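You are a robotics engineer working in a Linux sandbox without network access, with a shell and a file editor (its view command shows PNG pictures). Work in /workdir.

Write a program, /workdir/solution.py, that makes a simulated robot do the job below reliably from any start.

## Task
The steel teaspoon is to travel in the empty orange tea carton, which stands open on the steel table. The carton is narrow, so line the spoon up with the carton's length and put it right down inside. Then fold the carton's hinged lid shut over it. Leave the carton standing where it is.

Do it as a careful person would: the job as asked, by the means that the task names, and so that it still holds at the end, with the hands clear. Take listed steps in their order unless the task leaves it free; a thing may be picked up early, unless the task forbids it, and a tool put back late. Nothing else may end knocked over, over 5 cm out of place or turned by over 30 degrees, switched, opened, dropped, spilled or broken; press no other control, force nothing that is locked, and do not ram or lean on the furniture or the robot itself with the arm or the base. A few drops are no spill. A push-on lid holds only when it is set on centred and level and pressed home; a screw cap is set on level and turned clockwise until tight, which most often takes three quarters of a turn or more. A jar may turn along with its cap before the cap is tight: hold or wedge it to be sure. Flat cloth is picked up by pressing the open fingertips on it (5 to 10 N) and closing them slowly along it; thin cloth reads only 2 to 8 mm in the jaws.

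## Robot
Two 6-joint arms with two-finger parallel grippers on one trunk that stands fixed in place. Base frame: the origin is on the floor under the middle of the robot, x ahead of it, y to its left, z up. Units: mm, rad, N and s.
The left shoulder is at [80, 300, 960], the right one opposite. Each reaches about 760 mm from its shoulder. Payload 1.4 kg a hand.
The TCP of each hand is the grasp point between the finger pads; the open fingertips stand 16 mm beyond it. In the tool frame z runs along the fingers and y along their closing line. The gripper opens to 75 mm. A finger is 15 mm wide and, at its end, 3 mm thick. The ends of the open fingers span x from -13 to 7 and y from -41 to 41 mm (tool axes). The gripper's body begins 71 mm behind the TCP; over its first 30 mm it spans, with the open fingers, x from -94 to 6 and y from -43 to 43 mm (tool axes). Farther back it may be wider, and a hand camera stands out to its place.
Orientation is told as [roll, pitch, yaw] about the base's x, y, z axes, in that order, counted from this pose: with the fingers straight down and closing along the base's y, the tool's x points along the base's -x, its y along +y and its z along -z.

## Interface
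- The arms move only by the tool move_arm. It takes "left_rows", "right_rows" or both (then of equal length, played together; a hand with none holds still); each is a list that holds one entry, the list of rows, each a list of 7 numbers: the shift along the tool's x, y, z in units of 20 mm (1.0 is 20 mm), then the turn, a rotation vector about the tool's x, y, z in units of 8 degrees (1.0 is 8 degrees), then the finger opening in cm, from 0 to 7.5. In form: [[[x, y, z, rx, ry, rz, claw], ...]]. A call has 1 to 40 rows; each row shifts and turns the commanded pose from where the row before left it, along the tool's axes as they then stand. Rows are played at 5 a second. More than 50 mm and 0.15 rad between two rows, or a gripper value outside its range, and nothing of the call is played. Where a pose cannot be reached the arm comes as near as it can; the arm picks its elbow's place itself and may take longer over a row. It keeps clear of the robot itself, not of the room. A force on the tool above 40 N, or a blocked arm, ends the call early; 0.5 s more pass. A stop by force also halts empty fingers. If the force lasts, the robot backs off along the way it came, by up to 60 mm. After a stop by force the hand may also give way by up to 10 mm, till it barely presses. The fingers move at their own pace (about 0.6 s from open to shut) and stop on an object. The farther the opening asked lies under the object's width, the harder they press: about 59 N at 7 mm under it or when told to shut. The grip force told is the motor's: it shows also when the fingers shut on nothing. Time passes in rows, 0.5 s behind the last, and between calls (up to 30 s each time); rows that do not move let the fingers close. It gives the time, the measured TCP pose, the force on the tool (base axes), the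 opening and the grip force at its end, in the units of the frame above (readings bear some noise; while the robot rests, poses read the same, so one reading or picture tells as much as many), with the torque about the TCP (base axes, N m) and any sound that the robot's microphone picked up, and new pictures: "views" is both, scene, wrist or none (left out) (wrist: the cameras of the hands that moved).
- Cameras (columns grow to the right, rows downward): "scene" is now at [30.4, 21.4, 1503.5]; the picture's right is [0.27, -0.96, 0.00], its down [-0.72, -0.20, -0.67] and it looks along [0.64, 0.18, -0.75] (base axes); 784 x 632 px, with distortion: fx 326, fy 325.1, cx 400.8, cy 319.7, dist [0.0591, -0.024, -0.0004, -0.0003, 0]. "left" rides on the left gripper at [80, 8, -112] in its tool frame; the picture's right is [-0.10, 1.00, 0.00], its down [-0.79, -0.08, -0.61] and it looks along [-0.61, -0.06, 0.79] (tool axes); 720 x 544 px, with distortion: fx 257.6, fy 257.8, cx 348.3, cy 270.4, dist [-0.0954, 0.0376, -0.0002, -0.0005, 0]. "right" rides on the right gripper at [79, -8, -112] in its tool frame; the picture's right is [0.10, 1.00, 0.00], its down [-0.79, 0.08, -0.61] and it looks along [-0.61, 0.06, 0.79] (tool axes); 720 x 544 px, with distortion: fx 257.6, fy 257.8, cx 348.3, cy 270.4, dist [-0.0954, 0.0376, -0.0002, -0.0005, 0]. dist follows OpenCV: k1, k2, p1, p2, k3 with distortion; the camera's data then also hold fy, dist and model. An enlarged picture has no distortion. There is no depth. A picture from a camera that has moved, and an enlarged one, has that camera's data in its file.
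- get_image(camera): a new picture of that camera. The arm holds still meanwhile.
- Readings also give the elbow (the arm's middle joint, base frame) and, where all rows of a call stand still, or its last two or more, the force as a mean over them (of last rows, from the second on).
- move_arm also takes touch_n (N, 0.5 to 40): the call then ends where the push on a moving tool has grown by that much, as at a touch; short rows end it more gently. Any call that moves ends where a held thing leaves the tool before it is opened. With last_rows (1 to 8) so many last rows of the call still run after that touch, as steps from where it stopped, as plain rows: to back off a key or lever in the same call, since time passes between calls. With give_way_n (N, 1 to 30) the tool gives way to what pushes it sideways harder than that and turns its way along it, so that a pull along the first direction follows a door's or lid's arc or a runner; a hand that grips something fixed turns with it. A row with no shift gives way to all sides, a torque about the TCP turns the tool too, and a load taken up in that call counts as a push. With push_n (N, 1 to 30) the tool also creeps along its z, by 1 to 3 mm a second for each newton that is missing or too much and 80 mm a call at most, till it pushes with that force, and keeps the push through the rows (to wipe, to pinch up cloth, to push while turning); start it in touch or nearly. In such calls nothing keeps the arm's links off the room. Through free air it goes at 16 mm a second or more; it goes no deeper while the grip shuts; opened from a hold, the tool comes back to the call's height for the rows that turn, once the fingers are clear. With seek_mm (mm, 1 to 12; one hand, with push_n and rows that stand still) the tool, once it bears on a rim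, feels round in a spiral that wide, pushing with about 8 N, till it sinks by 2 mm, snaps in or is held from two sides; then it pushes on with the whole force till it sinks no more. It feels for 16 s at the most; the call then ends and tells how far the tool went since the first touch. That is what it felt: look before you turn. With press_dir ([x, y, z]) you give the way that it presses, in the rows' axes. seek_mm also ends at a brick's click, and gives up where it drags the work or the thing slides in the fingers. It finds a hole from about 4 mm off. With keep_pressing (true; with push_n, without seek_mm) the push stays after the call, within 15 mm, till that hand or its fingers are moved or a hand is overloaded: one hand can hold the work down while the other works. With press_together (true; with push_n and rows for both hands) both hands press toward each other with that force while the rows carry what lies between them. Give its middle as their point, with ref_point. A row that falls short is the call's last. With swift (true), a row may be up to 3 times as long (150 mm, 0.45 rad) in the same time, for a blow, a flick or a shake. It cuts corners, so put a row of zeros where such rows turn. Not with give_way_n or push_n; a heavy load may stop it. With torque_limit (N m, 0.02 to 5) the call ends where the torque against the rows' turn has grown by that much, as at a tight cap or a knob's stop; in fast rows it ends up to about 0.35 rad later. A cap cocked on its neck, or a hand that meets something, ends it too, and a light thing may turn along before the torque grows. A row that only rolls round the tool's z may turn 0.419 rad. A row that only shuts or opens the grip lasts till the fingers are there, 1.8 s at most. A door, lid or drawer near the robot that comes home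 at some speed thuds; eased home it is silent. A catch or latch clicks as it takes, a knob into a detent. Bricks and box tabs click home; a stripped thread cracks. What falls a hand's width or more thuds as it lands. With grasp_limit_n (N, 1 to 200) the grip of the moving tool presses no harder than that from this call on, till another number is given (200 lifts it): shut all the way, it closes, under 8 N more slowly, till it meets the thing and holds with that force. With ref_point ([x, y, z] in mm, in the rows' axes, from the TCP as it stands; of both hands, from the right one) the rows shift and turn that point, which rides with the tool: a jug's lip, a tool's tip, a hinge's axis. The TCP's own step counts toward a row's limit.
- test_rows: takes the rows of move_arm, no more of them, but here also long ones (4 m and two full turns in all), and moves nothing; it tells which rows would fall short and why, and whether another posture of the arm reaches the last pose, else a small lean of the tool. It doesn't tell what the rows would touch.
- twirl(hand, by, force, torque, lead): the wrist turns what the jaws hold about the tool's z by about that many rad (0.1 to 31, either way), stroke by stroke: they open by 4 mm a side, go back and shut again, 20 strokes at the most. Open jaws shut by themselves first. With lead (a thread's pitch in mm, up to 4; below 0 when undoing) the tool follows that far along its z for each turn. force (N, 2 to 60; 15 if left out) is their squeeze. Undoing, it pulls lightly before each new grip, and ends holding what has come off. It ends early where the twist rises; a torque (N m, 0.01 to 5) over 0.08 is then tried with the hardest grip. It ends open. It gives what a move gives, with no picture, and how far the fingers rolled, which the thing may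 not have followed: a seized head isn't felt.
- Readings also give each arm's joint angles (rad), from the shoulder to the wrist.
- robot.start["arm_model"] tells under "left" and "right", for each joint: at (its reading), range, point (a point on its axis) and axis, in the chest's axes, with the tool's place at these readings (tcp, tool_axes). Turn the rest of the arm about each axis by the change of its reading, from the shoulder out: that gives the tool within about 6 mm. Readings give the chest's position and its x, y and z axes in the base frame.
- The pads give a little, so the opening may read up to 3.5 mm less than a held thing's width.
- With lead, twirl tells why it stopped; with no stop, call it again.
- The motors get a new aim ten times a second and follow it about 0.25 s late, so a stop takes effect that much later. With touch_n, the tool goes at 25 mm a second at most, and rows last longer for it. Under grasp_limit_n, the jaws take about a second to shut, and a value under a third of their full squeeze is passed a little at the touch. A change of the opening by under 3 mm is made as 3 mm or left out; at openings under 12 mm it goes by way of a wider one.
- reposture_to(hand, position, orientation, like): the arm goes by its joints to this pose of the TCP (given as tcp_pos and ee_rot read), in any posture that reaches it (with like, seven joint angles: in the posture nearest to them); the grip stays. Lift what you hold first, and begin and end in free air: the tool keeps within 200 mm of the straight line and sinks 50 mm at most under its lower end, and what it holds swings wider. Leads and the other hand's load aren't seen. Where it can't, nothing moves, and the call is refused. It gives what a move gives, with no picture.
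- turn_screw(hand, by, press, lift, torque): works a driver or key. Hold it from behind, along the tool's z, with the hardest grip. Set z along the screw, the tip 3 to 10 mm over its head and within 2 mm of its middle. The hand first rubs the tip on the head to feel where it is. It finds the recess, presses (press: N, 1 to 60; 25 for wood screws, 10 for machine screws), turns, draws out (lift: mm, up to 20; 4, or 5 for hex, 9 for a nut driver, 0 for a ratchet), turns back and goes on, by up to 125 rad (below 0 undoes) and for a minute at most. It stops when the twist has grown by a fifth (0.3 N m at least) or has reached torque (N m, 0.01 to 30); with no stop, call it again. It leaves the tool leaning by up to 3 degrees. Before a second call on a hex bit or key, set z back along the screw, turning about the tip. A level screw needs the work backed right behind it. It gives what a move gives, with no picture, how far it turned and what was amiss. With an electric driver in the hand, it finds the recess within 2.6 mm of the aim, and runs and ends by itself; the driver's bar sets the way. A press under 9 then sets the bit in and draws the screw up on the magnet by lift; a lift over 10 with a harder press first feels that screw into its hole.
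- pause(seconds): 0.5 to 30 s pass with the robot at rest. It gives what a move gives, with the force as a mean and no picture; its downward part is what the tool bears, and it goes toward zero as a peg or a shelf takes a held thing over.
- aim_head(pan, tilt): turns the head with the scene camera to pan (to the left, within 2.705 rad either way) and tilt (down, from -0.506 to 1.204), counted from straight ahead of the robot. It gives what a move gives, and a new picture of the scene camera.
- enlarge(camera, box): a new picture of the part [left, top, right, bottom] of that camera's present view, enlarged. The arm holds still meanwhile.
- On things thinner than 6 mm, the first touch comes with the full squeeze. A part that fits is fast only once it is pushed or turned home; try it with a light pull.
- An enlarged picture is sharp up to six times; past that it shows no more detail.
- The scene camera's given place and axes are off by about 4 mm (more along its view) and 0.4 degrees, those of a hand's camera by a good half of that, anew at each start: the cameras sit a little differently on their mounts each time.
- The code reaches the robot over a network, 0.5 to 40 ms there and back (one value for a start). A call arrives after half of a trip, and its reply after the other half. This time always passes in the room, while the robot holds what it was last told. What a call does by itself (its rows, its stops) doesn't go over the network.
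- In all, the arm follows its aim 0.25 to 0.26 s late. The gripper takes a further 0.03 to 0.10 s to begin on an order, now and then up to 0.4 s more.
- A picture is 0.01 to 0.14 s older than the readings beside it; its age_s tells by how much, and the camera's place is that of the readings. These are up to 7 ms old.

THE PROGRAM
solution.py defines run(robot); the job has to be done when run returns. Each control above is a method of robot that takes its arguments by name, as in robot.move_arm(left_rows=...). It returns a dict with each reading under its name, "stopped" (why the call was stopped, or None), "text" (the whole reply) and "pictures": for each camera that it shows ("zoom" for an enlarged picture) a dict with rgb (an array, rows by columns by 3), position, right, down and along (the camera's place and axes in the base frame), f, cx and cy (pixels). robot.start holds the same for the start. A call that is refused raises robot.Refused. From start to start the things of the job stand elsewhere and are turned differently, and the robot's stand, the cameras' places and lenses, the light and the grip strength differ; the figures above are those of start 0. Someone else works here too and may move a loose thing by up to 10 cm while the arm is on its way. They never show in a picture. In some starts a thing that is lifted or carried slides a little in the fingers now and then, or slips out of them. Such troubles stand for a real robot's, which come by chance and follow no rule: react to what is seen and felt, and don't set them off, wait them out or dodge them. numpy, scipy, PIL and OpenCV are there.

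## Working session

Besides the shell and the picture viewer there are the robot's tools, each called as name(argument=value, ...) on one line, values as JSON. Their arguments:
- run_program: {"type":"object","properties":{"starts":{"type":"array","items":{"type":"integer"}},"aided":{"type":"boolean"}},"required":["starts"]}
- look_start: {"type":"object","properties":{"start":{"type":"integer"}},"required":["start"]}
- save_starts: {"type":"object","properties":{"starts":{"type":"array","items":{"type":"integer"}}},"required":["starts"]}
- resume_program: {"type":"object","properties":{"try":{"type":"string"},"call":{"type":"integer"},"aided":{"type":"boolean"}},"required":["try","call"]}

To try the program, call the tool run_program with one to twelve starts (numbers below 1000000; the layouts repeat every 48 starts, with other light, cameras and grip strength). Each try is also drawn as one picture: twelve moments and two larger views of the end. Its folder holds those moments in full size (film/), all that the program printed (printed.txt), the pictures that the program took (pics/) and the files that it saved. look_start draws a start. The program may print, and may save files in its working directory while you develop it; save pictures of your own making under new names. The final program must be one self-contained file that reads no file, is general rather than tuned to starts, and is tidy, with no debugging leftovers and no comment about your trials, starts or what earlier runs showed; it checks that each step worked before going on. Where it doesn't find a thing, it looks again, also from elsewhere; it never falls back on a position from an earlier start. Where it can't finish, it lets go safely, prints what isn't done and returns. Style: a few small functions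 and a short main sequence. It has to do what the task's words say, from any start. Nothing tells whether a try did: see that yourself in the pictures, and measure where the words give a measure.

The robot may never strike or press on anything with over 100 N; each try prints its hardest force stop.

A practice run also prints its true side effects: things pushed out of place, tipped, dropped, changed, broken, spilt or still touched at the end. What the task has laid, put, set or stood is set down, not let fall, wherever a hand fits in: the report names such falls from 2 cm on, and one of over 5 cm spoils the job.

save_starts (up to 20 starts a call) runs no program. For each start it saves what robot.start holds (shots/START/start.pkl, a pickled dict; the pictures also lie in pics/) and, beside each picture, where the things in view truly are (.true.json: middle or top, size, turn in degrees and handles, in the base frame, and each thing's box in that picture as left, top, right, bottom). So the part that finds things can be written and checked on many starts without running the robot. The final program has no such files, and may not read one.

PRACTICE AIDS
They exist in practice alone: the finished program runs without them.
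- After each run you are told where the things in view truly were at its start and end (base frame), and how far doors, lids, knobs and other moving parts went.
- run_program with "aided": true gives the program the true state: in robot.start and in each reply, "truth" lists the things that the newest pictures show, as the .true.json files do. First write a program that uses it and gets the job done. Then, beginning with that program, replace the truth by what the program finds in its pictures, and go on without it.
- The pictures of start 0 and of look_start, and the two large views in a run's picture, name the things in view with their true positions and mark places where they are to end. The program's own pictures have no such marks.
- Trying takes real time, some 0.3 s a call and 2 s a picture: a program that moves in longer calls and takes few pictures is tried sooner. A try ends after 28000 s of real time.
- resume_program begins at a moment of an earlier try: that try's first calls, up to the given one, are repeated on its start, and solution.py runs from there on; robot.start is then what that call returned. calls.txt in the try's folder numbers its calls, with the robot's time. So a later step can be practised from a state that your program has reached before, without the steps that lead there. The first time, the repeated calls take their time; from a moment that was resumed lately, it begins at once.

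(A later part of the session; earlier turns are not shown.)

```bash
cd /workdir && cat src/e_task.py src/z_dev.py dev/off.py dev/tools.py; ls dev runs | head -100
```

```text
# ---------------------------------------------------------------- finding things

def travel(arm, room, goal):
    arm.lag = np.zeros(6)
    if abs(goal - arm.q).max() > 3:
        arm.move(plan_route(arm, room, goal))


def sight_carton(eye, room, around=None):
    """Measure the carton's pose in an enlarged picture; tells whether it was found."""
    pic = eye.look()
    rough = guess_carton(pic) if around is None else around
    close = eye.enlarge(box_round(pic, apply(rough, carton_points(LID_OPEN)), 35))
    T, quality = fit_carton(close, lambda x: rough @ shift(*x.T[:3]) @ turn('z', x.T[3]), np.array([16, 16, 8, 8.0]), room.lid)
    note_carton(close, T, quality, room.lid)  # dev
    if quality > 0.7:
        ray = T[:3, 3] - close['position']
        room.carton = levelled(shift(*ray * (TABLE - T[2, 3]) / ray[2]) @ T)
    return quality > 0.7


def find_carton(head, room):
    for pan in (None, 0.2, -0.2, 0.6):
        if pan is not None:
            head.robot.aim_head(pan=pan, tilt=0.85)
        if sight_carton(head, room):
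            return
    raise Setback('the carton was not found')


def sight_hand(arm, room, span):
    """The carton's pose as the hand's camera has it, or None."""
    pic, tool = arm.look(), arm.tool()
    seen, quality = fit_carton(pic, lambda x: tool @ twist(x) @ inv(tool) @ room.carton, np.array(span, float), room.lid)
    note_sight(arm, room, pic, seen, quality)  # dev
    return seen if quality > 0.7 else None


def calibrate(arm, room):
    """Learn the arm's errors from sights of the carton."""
    arm.sights, arm.error = [], np.zeros(8)
    for roll in (-50, 50, 0, 80, -80):
        travel(arm, room, plan_view(arm, room, room.carton[:3, 3] + [0, 0, 70], roll * arm.sign))
        seen = sight_hand(arm, room, [10, 10, 10, 4, 4, 4] if arm.sights else [18, 18, 14, 8, 8, 8])
        if seen is not None:
            arm.learn(room.carton @ inv(seen) @ arm.tool())
        if len(arm.sights) == 3:
            return
    raise Setback(f'the {arm.side} camera does not see the carton where it was')


def refit_spoon(eye, pic, room, rough):
    """The spoon's pose near a rough one, from an enlarged picture, or None."""
    close = eye.enlarge(box_round(pic, apply(rough, SPOON_POINTS), 40))
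    T, quality = fit_spoon(close, lambda x: rough @ shift(*x.T[:2]) @ turn('z', x.T[2]), np.array([25, 18, 14.0]), room.carton)
    note_spoon(close, room, T, quality)  # dev
    return T if quality > 0.6 else None


def sight_spoon(eye, room):
    pic = eye.look()
    rough = roughness(pic, room.carton)
    for guess in guess_spoons(rough, 3):
        spoon = refit_spoon(eye, pic, room, guess)
        if spoon is not None:
            room.spoon = spoon
            return True
    return False


def find_spoon(head, arms, room):
    """Look for the spoon from the head, and then from the hands, behind the carton above all."""
    if sight_spoon(head, room):
        return True
    home = room.carton[:3, 3]
    behind = home + 130 * (home * [1, 1, 0]) / norm(home[:2])
    for target, arm in product((behind, np.array([520, -100, TABLE])), arms[::-1]):
        travel(arm, room, plan_view(arm, room, target, 0, 280))
        found = sight_spoon(arm, room)
        travel(arm, room, PARKED)
        if found:
            return True
    return False


# ---------------------------------------------------------------- the job

def check_hold(arm):
    """Measure how the spoon now sits in the fingers."""
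    pic = arm.look()
    if not 2.5 < arm.width < 14:
        raise Setback('the spoon is not in the fingers')
    tip = arm.tool() @ shift(1, 0, 14)
    close = arm.enlarge(box_round(pic, apply(arm.tool() @ arm.held, SPOON_POINTS), 25))
    T, quality = fit_spoon(close, lambda x: tip @ twist(x) @ inv(tip) @ arm.tool() @ arm.held, np.array([8, 1.5, 4, 4, 15, 4.0]))
    note_hold(arm, close, T, quality)  # dev


def pick(arm, room, grip):
    arm.grip(WIDE)
    travel(arm, room, arm.joints(above(room.spoon @ grip)))
    spoon = refit_spoon(arm, arm.look(), room, room.spoon)
    if spoon is None:
        raise Setback('the spoon is not where it was')
    room.spoon, T = spoon, spoon @ grip
    arm.grip(NARROW)
    arm.settle(arm.joints(shift(z=8) @ T @ shift(z=-6)))
    arm.move([arm.joints(shift(z=-3) @ T)], 4)
    arm.grip(SHUT)
    arm.held = inv(grip)
    arm.move([arm.joints(above(T))], 10)
    check_hold(arm)


def lay(arm, room, T):
    travel(arm, room, arm.joints(above(T)))
    arm.settle(arm.joints(shift(z=10) @ T))
    arm.move([arm.joints(shift(z=-1) @ T)], 4)
    arm.grip(NARROW)
    arm.held = None
    arm.move([arm.joints(above(T))], 10)


def lower_into_carton(arm, room):
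    mouth, bottom = (inv(room.carton) @ arm.tool(q) for q in plan_dip(arm, room))
    travel(arm, room, arm.joints(room.carton @ mouth))
    check_hold(arm)
    seen = sight_hand(arm, room, [6, 6, 6, 2, 2, 2])
    if seen is not None:
        arm.learn(room.carton @ inv(seen) @ arm.tool())
    way = np.linspace(arm.joints(room.carton @ mouth), arm.joints(room.carton @ bottom), 6)
    for q in way[:-1]:
        arm.settle(q, tries=2)
    arm.settle(way[-1])
    note_in(arm, room)  # dev
    arm.grip(LOOSE)
    arm.held = None
    note_in(arm, room)  # dev
    for q in way[-2::-1]:
        arm.settle(q, tries=1)


def fold_lid(arms, room):
    _, arm, x = min((plan_fold(arm, room) for arm in arms), key=lambda plan: plan[0])
    arm.grip(SHUT)
    travel(arm, room, arm.joints(lid_push(arm, room, x, 0, 18)))
    for share in np.linspace(0, 0.9, 7):
        arm.settle(arm.joints(lid_push(arm, room, x, share, 1)), 5, tries=1)
    arm.move([arm.joints(lid_push(arm, room, x, 1, gap)) for gap in (0, -4)], 1.5)
    arm.move([arm.joints(lid_push(arm, room, x, 1, 20))], 8)
    travel(arm, room, PARKED)


def run(robot):
    head, arms = Head(robot), [Arm(robot, 'left'), Arm(robot, 'right')]
    room = SimpleNamespace(carton=None, lid=LID_OPEN, spoon=None, bare=None, grips=None)
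    for arm in arms:
        arm.opening = WIDE
        arm.move([PARKED])
    find_carton(head, room)
    for arm in arms:
        calibrate(arm, room)
        travel(arm, room, PARKED)
    room.grips = final_grips(arms, room)
    for _ in range(4):
        if not find_spoon(head, arms, room):
            raise Setback('no spoon')
        room.bare = bare_table(roughness(head.look(), room.carton), room.spoon)
        arm, grip, put = plan_pick(arms, room)
        pick(arm, room, grip)
        if put is None:
            lower_into_carton(arm, room)
        else:
            lay(arm, room, put)
        travel(arm, room, PARKED)
        if put is None:
            break
    fold_lid(arms, room)
    pic = head.look()
    close = head.enlarge(box_round(pic, apply(room.carton, carton_points(LID_OPEN)), 35))
    log('lid', lid_angle(close, room.carton))  # dev


import json,pickle,time,traceback
DEV=SimpleNamespace(truth={},n=0,calls=0,t0=time.process_time(),f=None,robot=None,brief=[])
def log(*a,brief=False):
    t=' '.join(str(v) for v in a)
    DEV.f.write(f'[{DEV.calls}] {t}\n');DEV.f.flush()
    if brief: DEV.brief.append(t)
def r1(v,n=1): return np.round(np.asarray(v,float),n).tolist()
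def true_pose(name):
    t=DEV.truth.get(name)
    if t is None: return None
    return on_table(*t['centre'][:2],t['yaw'])
def rel(room_carton,T):
    S,C=true_pose('teaspoon'),true_pose('tea box')
    if S is None or C is None: return ''
    t=DEV.truth['teaspoon']
    est=C@inv(room_carton)@T
    c=(est@[0,0,7,1])[:3]
    return f"err {r1(c-t['centre'])} yaw {(atan(est[1,0],est[0,0])-t['yaw']+180)%360-180:.1f} tilt est {np.degrees(np.arccos(est[2,2])):.0f} true {t.get('tilt')}"
def overlay(pic,P,name,extra=None):
    DEV.n+=1;im=np.ascontiguousarray(pic['rgb'][...,::-1])
    pickle.dump(({k:v for k,v in pic.items() if k!='rgb'},cv2.imencode('.png',im)[1],extra,dict(DEV.truth)),open(f'd{DEV.n:02d}_{name}.pkl','wb'))
    for u,v in project(pic,P):
        if abs(u)<3000 and abs(v)<3000: cv2.circle(im,(int(u*8),int(v*8)),8,(0,255,0),-1,cv2.LINE_AA,3)
    cv2.imwrite(f'o{DEV.n:02d}_{name}.jpg',im);return f'o{DEV.n:02d}'
def note_move(arm,rows,r):
    d=step(arm.aim,arm.reading);want=links(arm.shoulder,joint_angles(arm.shoulder,arm.aim)-arm.lag)[2]
    odd=[l for l in r['text'].split('\n') if not l.startswith(('left_','right_','time_s','chest','head pan','truth')) and l.strip() and 'played' not in l][:3]
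    log('   mv',arm.side[0],len(rows),r1(arm.tool()[:3,3],0),'miss',r1(arm.reading[:3,3]-want[:3,3]),f'{norm(step(want,arm.reading)[3:]):.1f}','F',r1(r[arm.side+'_contact_force'],0),'w',arm.width,r['stopped'] or '',[o[:150] for o in odd if 'heard' in o or 'reach' in o or 'short' in o] or '')
    if r['stopped']: log('STOP',r['stopped'],brief=True)
def note_carton(pic,T,q,lid):
    C=true_pose('tea box');log('carton',overlay(pic,apply(T,carton_look(pic,T,lid)[0]),'carton',dict(T=T,lid=lid)),f'q{q:.2f}',r1(T[:3,3]),'' if C is None else r1(step(C,T)))
def note_sight(arm,room,pic,seen,q):
    log('sight',arm.side,overlay(pic,apply(seen,carton_look(pic,seen,room.lid)[0]),'sight',dict(T=seen,lid=room.lid,prior=room.carton)),f'q{q:.2f}','tool off',r1(step(arm.tool(),room.carton@inv(seen)@arm.tool())),'carton',r1(step(room.carton,seen)))
def note_spoon(pic,room,T,q):
    log('spoon','wrist' if 'tool' in pic else 'head',overlay(pic,apply(T,SPOON_OUTLINE[0]),'spoon',dict(T=T,carton=room.carton)),f'q{q:.2f}',r1(T[:2,3]),rel(room.carton,T))
def note_hold(arm,pic,T,q):
    tip=shift(1,0,14)
    log('hold',overlay(pic,apply(T,SPOON_OUTLINE[0]),'hold',dict(T=T,held=arm.held)),f'q{q:.2f}','w',arm.width,r1(step(np.eye(4),inv(tip)@inv(arm.tool())@T@inv(arm.held)@tip)),'nominal',rel(DEV.room.carton,arm.tool()@arm.held),'| fit',rel(DEV.room.carton,T))
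def gdesc(g):
    z=g[:3,2];return f"f{int(g[1,1]>0)*180} s{(g@[1,0,16,1])[0]:.0f} p{atan(-z[0],np.hypot(z[1],z[2])):.0f} l{atan(z[1],-z[2]):.0f}"
def note_pick(room,least,arm,grip,put,takes,n):
    DEV.room=room
    log(f"PICK {least:.0f} (dir {takes[:,0].min():.0f} best {min(g[2] for g in room.grips):.0f} n{n}) {arm.side[0]} {gdesc(grip)}",'' if put is None else r1(put[:2,3],0),brief=True)
def note_dip(arm,room,x,c,end,way,wc,bottom): log(f'DIP {c:.0f} way {wc:.0f} end {end}',r1(x,0),'clear',r1(clearance(arm,bottom+way*np.linspace(0,1,7)[:,None],room,LOOSE,arm.held),0),brief=True)
def note_fold(arm,x,c): log(f'fold {arm.side[0]} {c:.0f}',r1(x,0))
def note_in(arm,room):
    if not DEV.aided: return
    pic=arm.look();S,C=true_pose('teaspoon'),true_pose('tea box');t=DEV.truth.get('teaspoon')
    if arm.held is not None: log('in',overlay(pic,apply(arm.tool()@arm.held,SPOON_OUTLINE[0]),'in'),rel(room.carton,arm.tool()@arm.held))
    log('  spoon in carton',r1(apply(inv(C),np.array([t['centre']]))[0]),t.get('tilt'),'carton',DEV.truth['tea box']['centre'],DEV.truth['tea box']['yaw'])
class Spy:
    def __init__(s,robot): s.robot=robot;s.start=robot.start;s.take(robot.start)
    def take(s,r):
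        for t in r.get('truth') or []: DEV.truth[t['name']]=t
    def __getattr__(s,k):
        f=getattr(s.robot,k)
        if k=='Refused': return f
        def g(**kw):
            DEV.calls+=1;r=f(**kw);s.take(r);return r
        return g
real_run=run
def run(robot):
    DEV.f=open('log.txt','w');DEV.aided='truth' in robot.start
    try: real_run(Spy(robot))
    except Exception as e:
        log(traceback.format_exc());log('CRASH',repr(e),brief=True)
    log(f'cpu {time.process_time()-DEV.t0:.0f} calls {DEV.calls}',brief=True)
    print(' | '.join(DEV.brief)[-700:])
import sys,time,pickle;sys.path.insert(0,'dev')
from tools import *
exec(''.join(open(f'src/{f}.py').read() for f in('a_geo','b_vis','c_arm','d_plan')))
LOG=[]
def note_plan(arm,spoon,x,c): LOG.append(f"{arm.side[0]}{'free' if spoon is None else 'dir'} {c:.0f} s{x[0]:.0f} p{x[1]:.0f} a{x[2]:.0f} r{x[4]:.0f} g{x[7]:.0f}")
def note_shift(arm,facing,along,pitch,lean,spot,c): LOG.append(f"SHIFT {arm.side[0]} {c:.0f} f{facing} s{along:.0f} p{pitch:.0f} l{lean:.0f} {np.round(spot)}")
def note_dip(arm,room,x,c,end,way,wc,bottom): LOG.append(f"DIP {c:.0f} way {wc:.0f}")
def note_fold(arm,x,c): LOG.append(f"{arm.side[0]}fold {c:.0f} {x.round().astype(int)}")
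def setup(s):
    st=pickle.load(open(f'shots/{s}/start.pkl','rb'));rb=SimpleNamespace(start=st)
    arms=[Arm(rb,h) for h in('left','right')];sp,b=layout(s)
    room=SimpleNamespace(carton=on_table(*b['centre'][:2],b['yaw']),lid=LID_OPEN,spoon=on_table(*sp['centre'][:2],sp['yaw']))
    return st,arms,room

def gdesc(g):
    z=g[:3,2];return f"f{int(g[1,1]>0)*180} s{(g@[1,0,16,1])[0]:.0f} p{atan(-z[0],np.hypot(z[1],z[2])):.0f} l{atan(z[1],-z[2]):.0f}"
def note_pick(room,least,arm,grip,put,takes,n):
    t=f"{least:.0f} (dir {takes[:,0].min():.0f} 1st {takes.min():.0f} best {min(g[2] for g in room.grips):.0f} n{n}) {arm.side[0]} {gdesc(grip)}"
    if put is not None: t+=f" -> {put[:2,3].round()}"
    LOG.append(t)
import json,glob,pickle,numpy as np,cv2
def load(f):
    f=f.replace('.png','')
    d=json.load(open(f+'.json'));d={k:(np.array(v) if isinstance(v,list) else v) for k,v in d.items()};d['rgb']=cv2.imread(f+'.png')[...,::-1].copy();return d
def layout(s):
    th={}
    for t in json.load(open(f'shots/{s%48}/pics/000_scene.true.json'))['things']: th[t['name']]=t
    return th['teaspoon'],th['tea box']
def dots(im,uv,col=(0,255,0),r=1):
    for u,v in np.reshape(uv,(-1,2)):
        if abs(u)<5000 and abs(v)<5000: cv2.circle(im,(int(round(u*8)),int(round(v*8))),int(r*8),col,-1,cv2.LINE_AA,3)
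def tile(ims,cols,w,out='view/a.png',labels=None):
    h=max(int(i.shape[0]*w/i.shape[1]) for i in ims);M=np.zeros((h*((len(ims)+cols-1)//cols),w*cols,3),np.uint8)
    for k,i in enumerate(ims):
        i=cv2.resize(np.ascontiguousarray(i),(w,int(i.shape[0]*w/i.shape[1])),interpolation=cv2.INTER_AREA)
        if labels: cv2.putText(i,str(labels[k]),(4,14),0,.45,(0,0,255),1,cv2.LINE_AA)
        M[k//cols*h:k//cols*h+i.shape[0],k%cols*w:k%cols*w+w]=i
    cv2.imwrite(out,M[...,::-1])
dev:
base.py
e1.py
e2.py
e3.py
e4.py
e5.py
e6.py
geo0.py
kin.py
kin0.py
lib0.py
off.py
tools.py
vis0.py
x1.py

runs:
002_start1
005_start7
006_start7
007_start20
008_start20
009_start20
010_start20
011_start20
012_start12
012_start16
012_start27
013_start20
013_start3
014_start27
014_start43
```

```bash
cd /workdir && cat dev/x1.py; cat runs/013_start20/log.txt; ls runs/013_start20 runs/013_start20/pics | head -80; cat mont.py
```

```text
def real_run(robot):
    head, arms = Head(robot), [Arm(robot, 'left'), Arm(robot, 'right')]
    room = SimpleNamespace(carton=true_pose('tea box'), lid=LID_OPEN, spoon=None, bare=None, grips=None)
    for arm in arms:
        arm.opening = WIDE
        arm.move([PARKED])
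    out=[]
    for arm in arms:
        Q=RANDOM.uniform(arm.low,arm.high,(200000,6));eye=arm.tool(Q)@arm.mount
        x,y,z=apply(inv(eye),room.carton[None,:3,3]+[0,0,70])[:,0].T
        ok=(abs(atan(x,z))<25)&(abs(atan(y,z)+22)<8)&(z>130)&(z<330);Q=Q[ok]
        Q=Q[clearance(arm,Q,room,WIDE)>35]
        e=apply(inv(room.carton),(arm.tool(Q)@arm.mount)[:,:3,3]);off=(e[:,1]-29)*sin(105)+(e[:,2]-100)*cos(105)
        Q=Q[abs(off)>40];log(len(Q))
        def shot(tag):
            pic=arm.look();close=arm.enlarge(box_round(pic,apply(room.carton,carton_points(105)),40))
            enc=lambda p:dict(p,rgb=cv2.imencode('.png',p['rgb'])[1])
            out.append(dict(side=arm.side,tag=tag,q=arm.q,pic=enc(pic),close=enc(close),unskew=arm.unskew))
        for k,q in enumerate(Q[:9]):
            try: travel(arm,room,q)
            except Setback: continue
            shot(k)
            if k<2:
                for d in (1,-1):
                    arm.move([q+d*np.array([3,-2,3,3,4,5]),q]);shot(k+.1*d)
        travel(arm,room,PARKED)
    pickle.dump((room.carton,out),open('data.pkl','wb'))
[1]    mv l 7 [319.0, 302.0, 1175.0] miss [-0.2, 1.7, -3.6] 1.1 F [-0.0, -1.0, -1.0] w 40.0  
[2]    mv r 10 [318.0, -300.0, 1172.0] miss [-1.0, -0.3, -6.7] 1.4 F [1.0, -0.0, -2.0] w 40.0  
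[4] carton o01 q0.93 [527.1, -27.7, 902.4] [-4.2, 1.9, -1.6, 0.0, 0.0, -0.0]
[5]    mv l 13 [459.0, 36.0, 1135.0] miss [-0.2, 1.0, 3.1] 0.7 F [-7.0, 4.0, -7.0] w 40.0  
[7] sight left o02 q0.88 tool off [1.3, 9.3, -6.8, -1.3, 1.0, -0.1] carton [14.9, -9.4, 2.4, -0.4, -1.5, 0.1]
[8]    mv l 28 [424.0, -42.0, 1065.0] miss [-0.7, 0.9, 1.9] 0.8 F [-2.0, 3.0, -1.0] w 40.0  
[10] sight left o03 q0.92 tool off [-1.4, -2.6, 6.8, 1.5, -0.8, 0.5] carton [2.5, 1.4, 10.3, 0.1, -1.7, 0.6]
[11]    mv l 26 [463.0, 50.0, 1130.0] miss [-1.0, 0.9, 3.6] 1.0 F [-5.0, 2.0, -4.0] w 40.0  
[13] sight left o04 q0.87 tool off [1.3, -2.1, -2.4, -0.3, -1.0, 0.0] carton [-1.8, -2.0, -2.7, -0.7, 0.5, -0.6]
[14]    mv l 13 [305.0, 300.0, 1176.0] miss [-1.2, 0.4, 0.8] 0.6 F [-1.0, -0.0, 0.0] w 40.0  
[15]    mv r 13 [496.0, -67.0, 1091.0] miss [-0.0, -0.2, 0.6] 0.9 F [-7.0, -3.0, -6.0] w 40.0  
[17] sight right o05 q0.90 tool off [4.0, -7.9, 6.9, 4.5, 0.3, 3.2] carton [7.3, 13.1, 14.1, 2.4, -2.9, 4.1]
[18]    mv r 19 [466.0, -36.0, 1082.0] miss [3.4, -0.4, -0.0] 0.7 F [-5.0, -4.0, -5.0] w 40.0  
[20] sight right o06 q0.85 tool off [3.8, 3.5, -0.8, 0.8, -0.5, 0.4] carton [1.2, 2.1, 0.8, -0.7, 0.6, 0.5]
[21]    mv r 13 [492.0, -75.0, 1080.0] miss [-0.1, 2.3, -7.0] 1.3 F [0.0, -0.0, -1.0] w 40.0  
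[23] sight right o07 q0.93 tool off [-2.6, 5.8, 2.1, 0.3, 0.6, -0.1] carton [0.4, -4.9, 0.2, 0.5, -0.5, 0.0]
[24]    mv r 13 [317.0, -300.0, 1172.0] miss [1.7, 1.7, 1.3] 0.4 F [2.0, 1.0, 2.0] w 40.0  
[26] spoon head o08 q0.83 [452.7, -231.2] err [2.0, 0.4, 0.0] yaw -0.1 tilt est 0 true 0
[27] PICK 41 (dir 41 best 36 n2001) r f0 s-53 p-16 l-0 
[28]    mv r 3 [317.0, -300.0, 1172.0] miss [1.6, 1.6, 1.1] 0.4 F [2.0, 1.0, 1.0] w 40.0  
[29]    mv r 22 [414.0, -291.0, 986.0] miss [-0.4, 0.3, 2.1] 0.8 F [-2.0, 1.0, -0.0] w 40.0  
[32] spoon wrist o09 q0.66 [451.9, -238.8] err [1.1, -7.2, 0.0] yaw -2.0 tilt est 0 true 0
[33]    mv r 3 [414.0, -291.0, 986.0] miss [-0.3, 0.3, 2.0] 0.6 F [-2.0, 1.0, -0.0] w 22.0  
[34]    mv r 8 [418.0, -291.0, 939.0] miss [0.2, -2.3, 4.4] 0.7 F [0.0, -2.0, 1.0] w 22.0  
[35]    mv r 2 [417.0, -288.0, 934.0] miss [0.2, -0.1, 0.0] 0.1 F [0.0, -1.0, 1.0] w 22.0  
[36]    mv r 6 [423.0, -287.0, 923.0] miss [4.1, -0.2, 6.0] 1.3 F [0.0, -1.0, 3.0] w 22.0  
[37]    mv r 3 [421.0, -287.0, 922.0] miss [2.9, 0.2, 4.7] 1.2 F [0.0, -1.0, 2.0] w 0.0  
[38]    mv r 8 [411.0, -293.0, 975.0] miss [-0.1, 4.4, -9.2] 1.5 F [-0.0, 0.0, -3.0] w 0.0  
[40] Traceback (most recent call last):
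  File "solution.py", line 1016, in run
    try: real_run(Spy(robot))
         ~~~~~~~~^^^^^^^^^^^^
  File "solution.py", line 939, in run
    pick(arm, room, grip)
    ~~~~^^^^^^^^^^^^^^^^^
  File "solution.py", line 881, in pick
    check_hold(arm)
    ~~~~~~~~~~^^^^^
  File "solution.py", line 861, in check_hold
    raise Setback('the spoon is not in the fingers')
<run_path>.Setback: the spoon is not in the fingers

[40] CRASH Setback('the spoon is not in the fingers')
[40] cpu 9 calls 40
runs/013_start20:
calls.txt
d01_carton.pkl
d02_sight.pkl
d03_sight.pkl
d04_sight.pkl
d05_sight.pkl
d06_sight.pkl
d07_sight.pkl
d08_spoon.pkl
d09_spoon.pkl
film
film.png
log.txt
o01_carton.jpg
o02_sight.jpg
o03_sight.jpg
o04_sight.jpg
o05_sight.jpg
o06_sight.jpg
o07_sight.jpg
o08_spoon.jpg
o09_spoon.jpg
pics
printed.txt
solution.py

runs/013_start20/pics:
000_left.json
000_left.png
000_right.json
000_right.png
000_scene.json
000_scene.png
003_scene.json
003_scene.png
004_zoom.json
004_zoom.png
008_left.json
008_left.png
012_left.json
012_left.png
016_left.json
016_left.png
021_right.json
021_right.png
025_right.json
025_right.png
029_right.json
029_right.png
031_scene.json
031_scene.png
032_zoom.json
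032_zoom.png
033_scene.json
033_scene.png
038_right.json
038_right.png
039_zoom.json
039_zoom.png
049_right.json
049_right.png
import sys
from PIL import Image, ImageDraw
out=sys.argv[1];cols=int(sys.argv[2]);w=int(sys.argv[3]);fs=sys.argv[4:]
ims=[Image.open(f).convert('RGB') for f in fs]
h=max(int(i.height*w/i.width) for i in ims)
M=Image.new('RGB',(cols*w,((len(ims)+cols-1)//cols)*h))
for k,(i,f) in enumerate(zip(ims,fs)):
    i=i.resize((w,int(i.height*w/i.width)),Image.LANCZOS);ImageDraw.Draw(i).text((4,4),'/'.join(f.split('/')[-3:]),fill=(0,0,255))
    M.paste(i,((k%cols)*w,(k//cols)*h))
M.save(out)
```

View /workdir/start0/pics/000_scene.png

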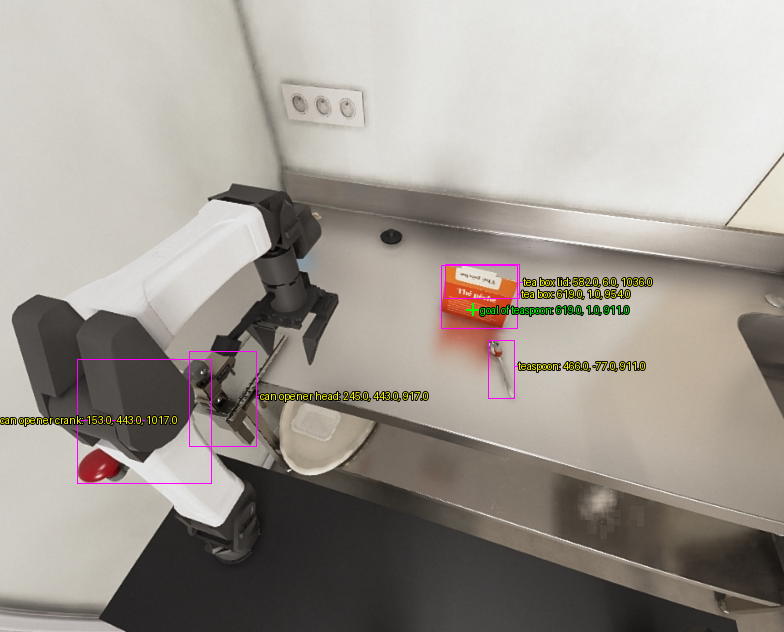

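```bash
cd /workdir && python mont.py view/a.png 2 700 runs/013_start20/o08_spoon.jpg runs/013_start20/o09_spoon.jpg runs/013_start20/pics/038_right.png runs/013_start20/pics/049_right.png
```

```text
(no output)
```

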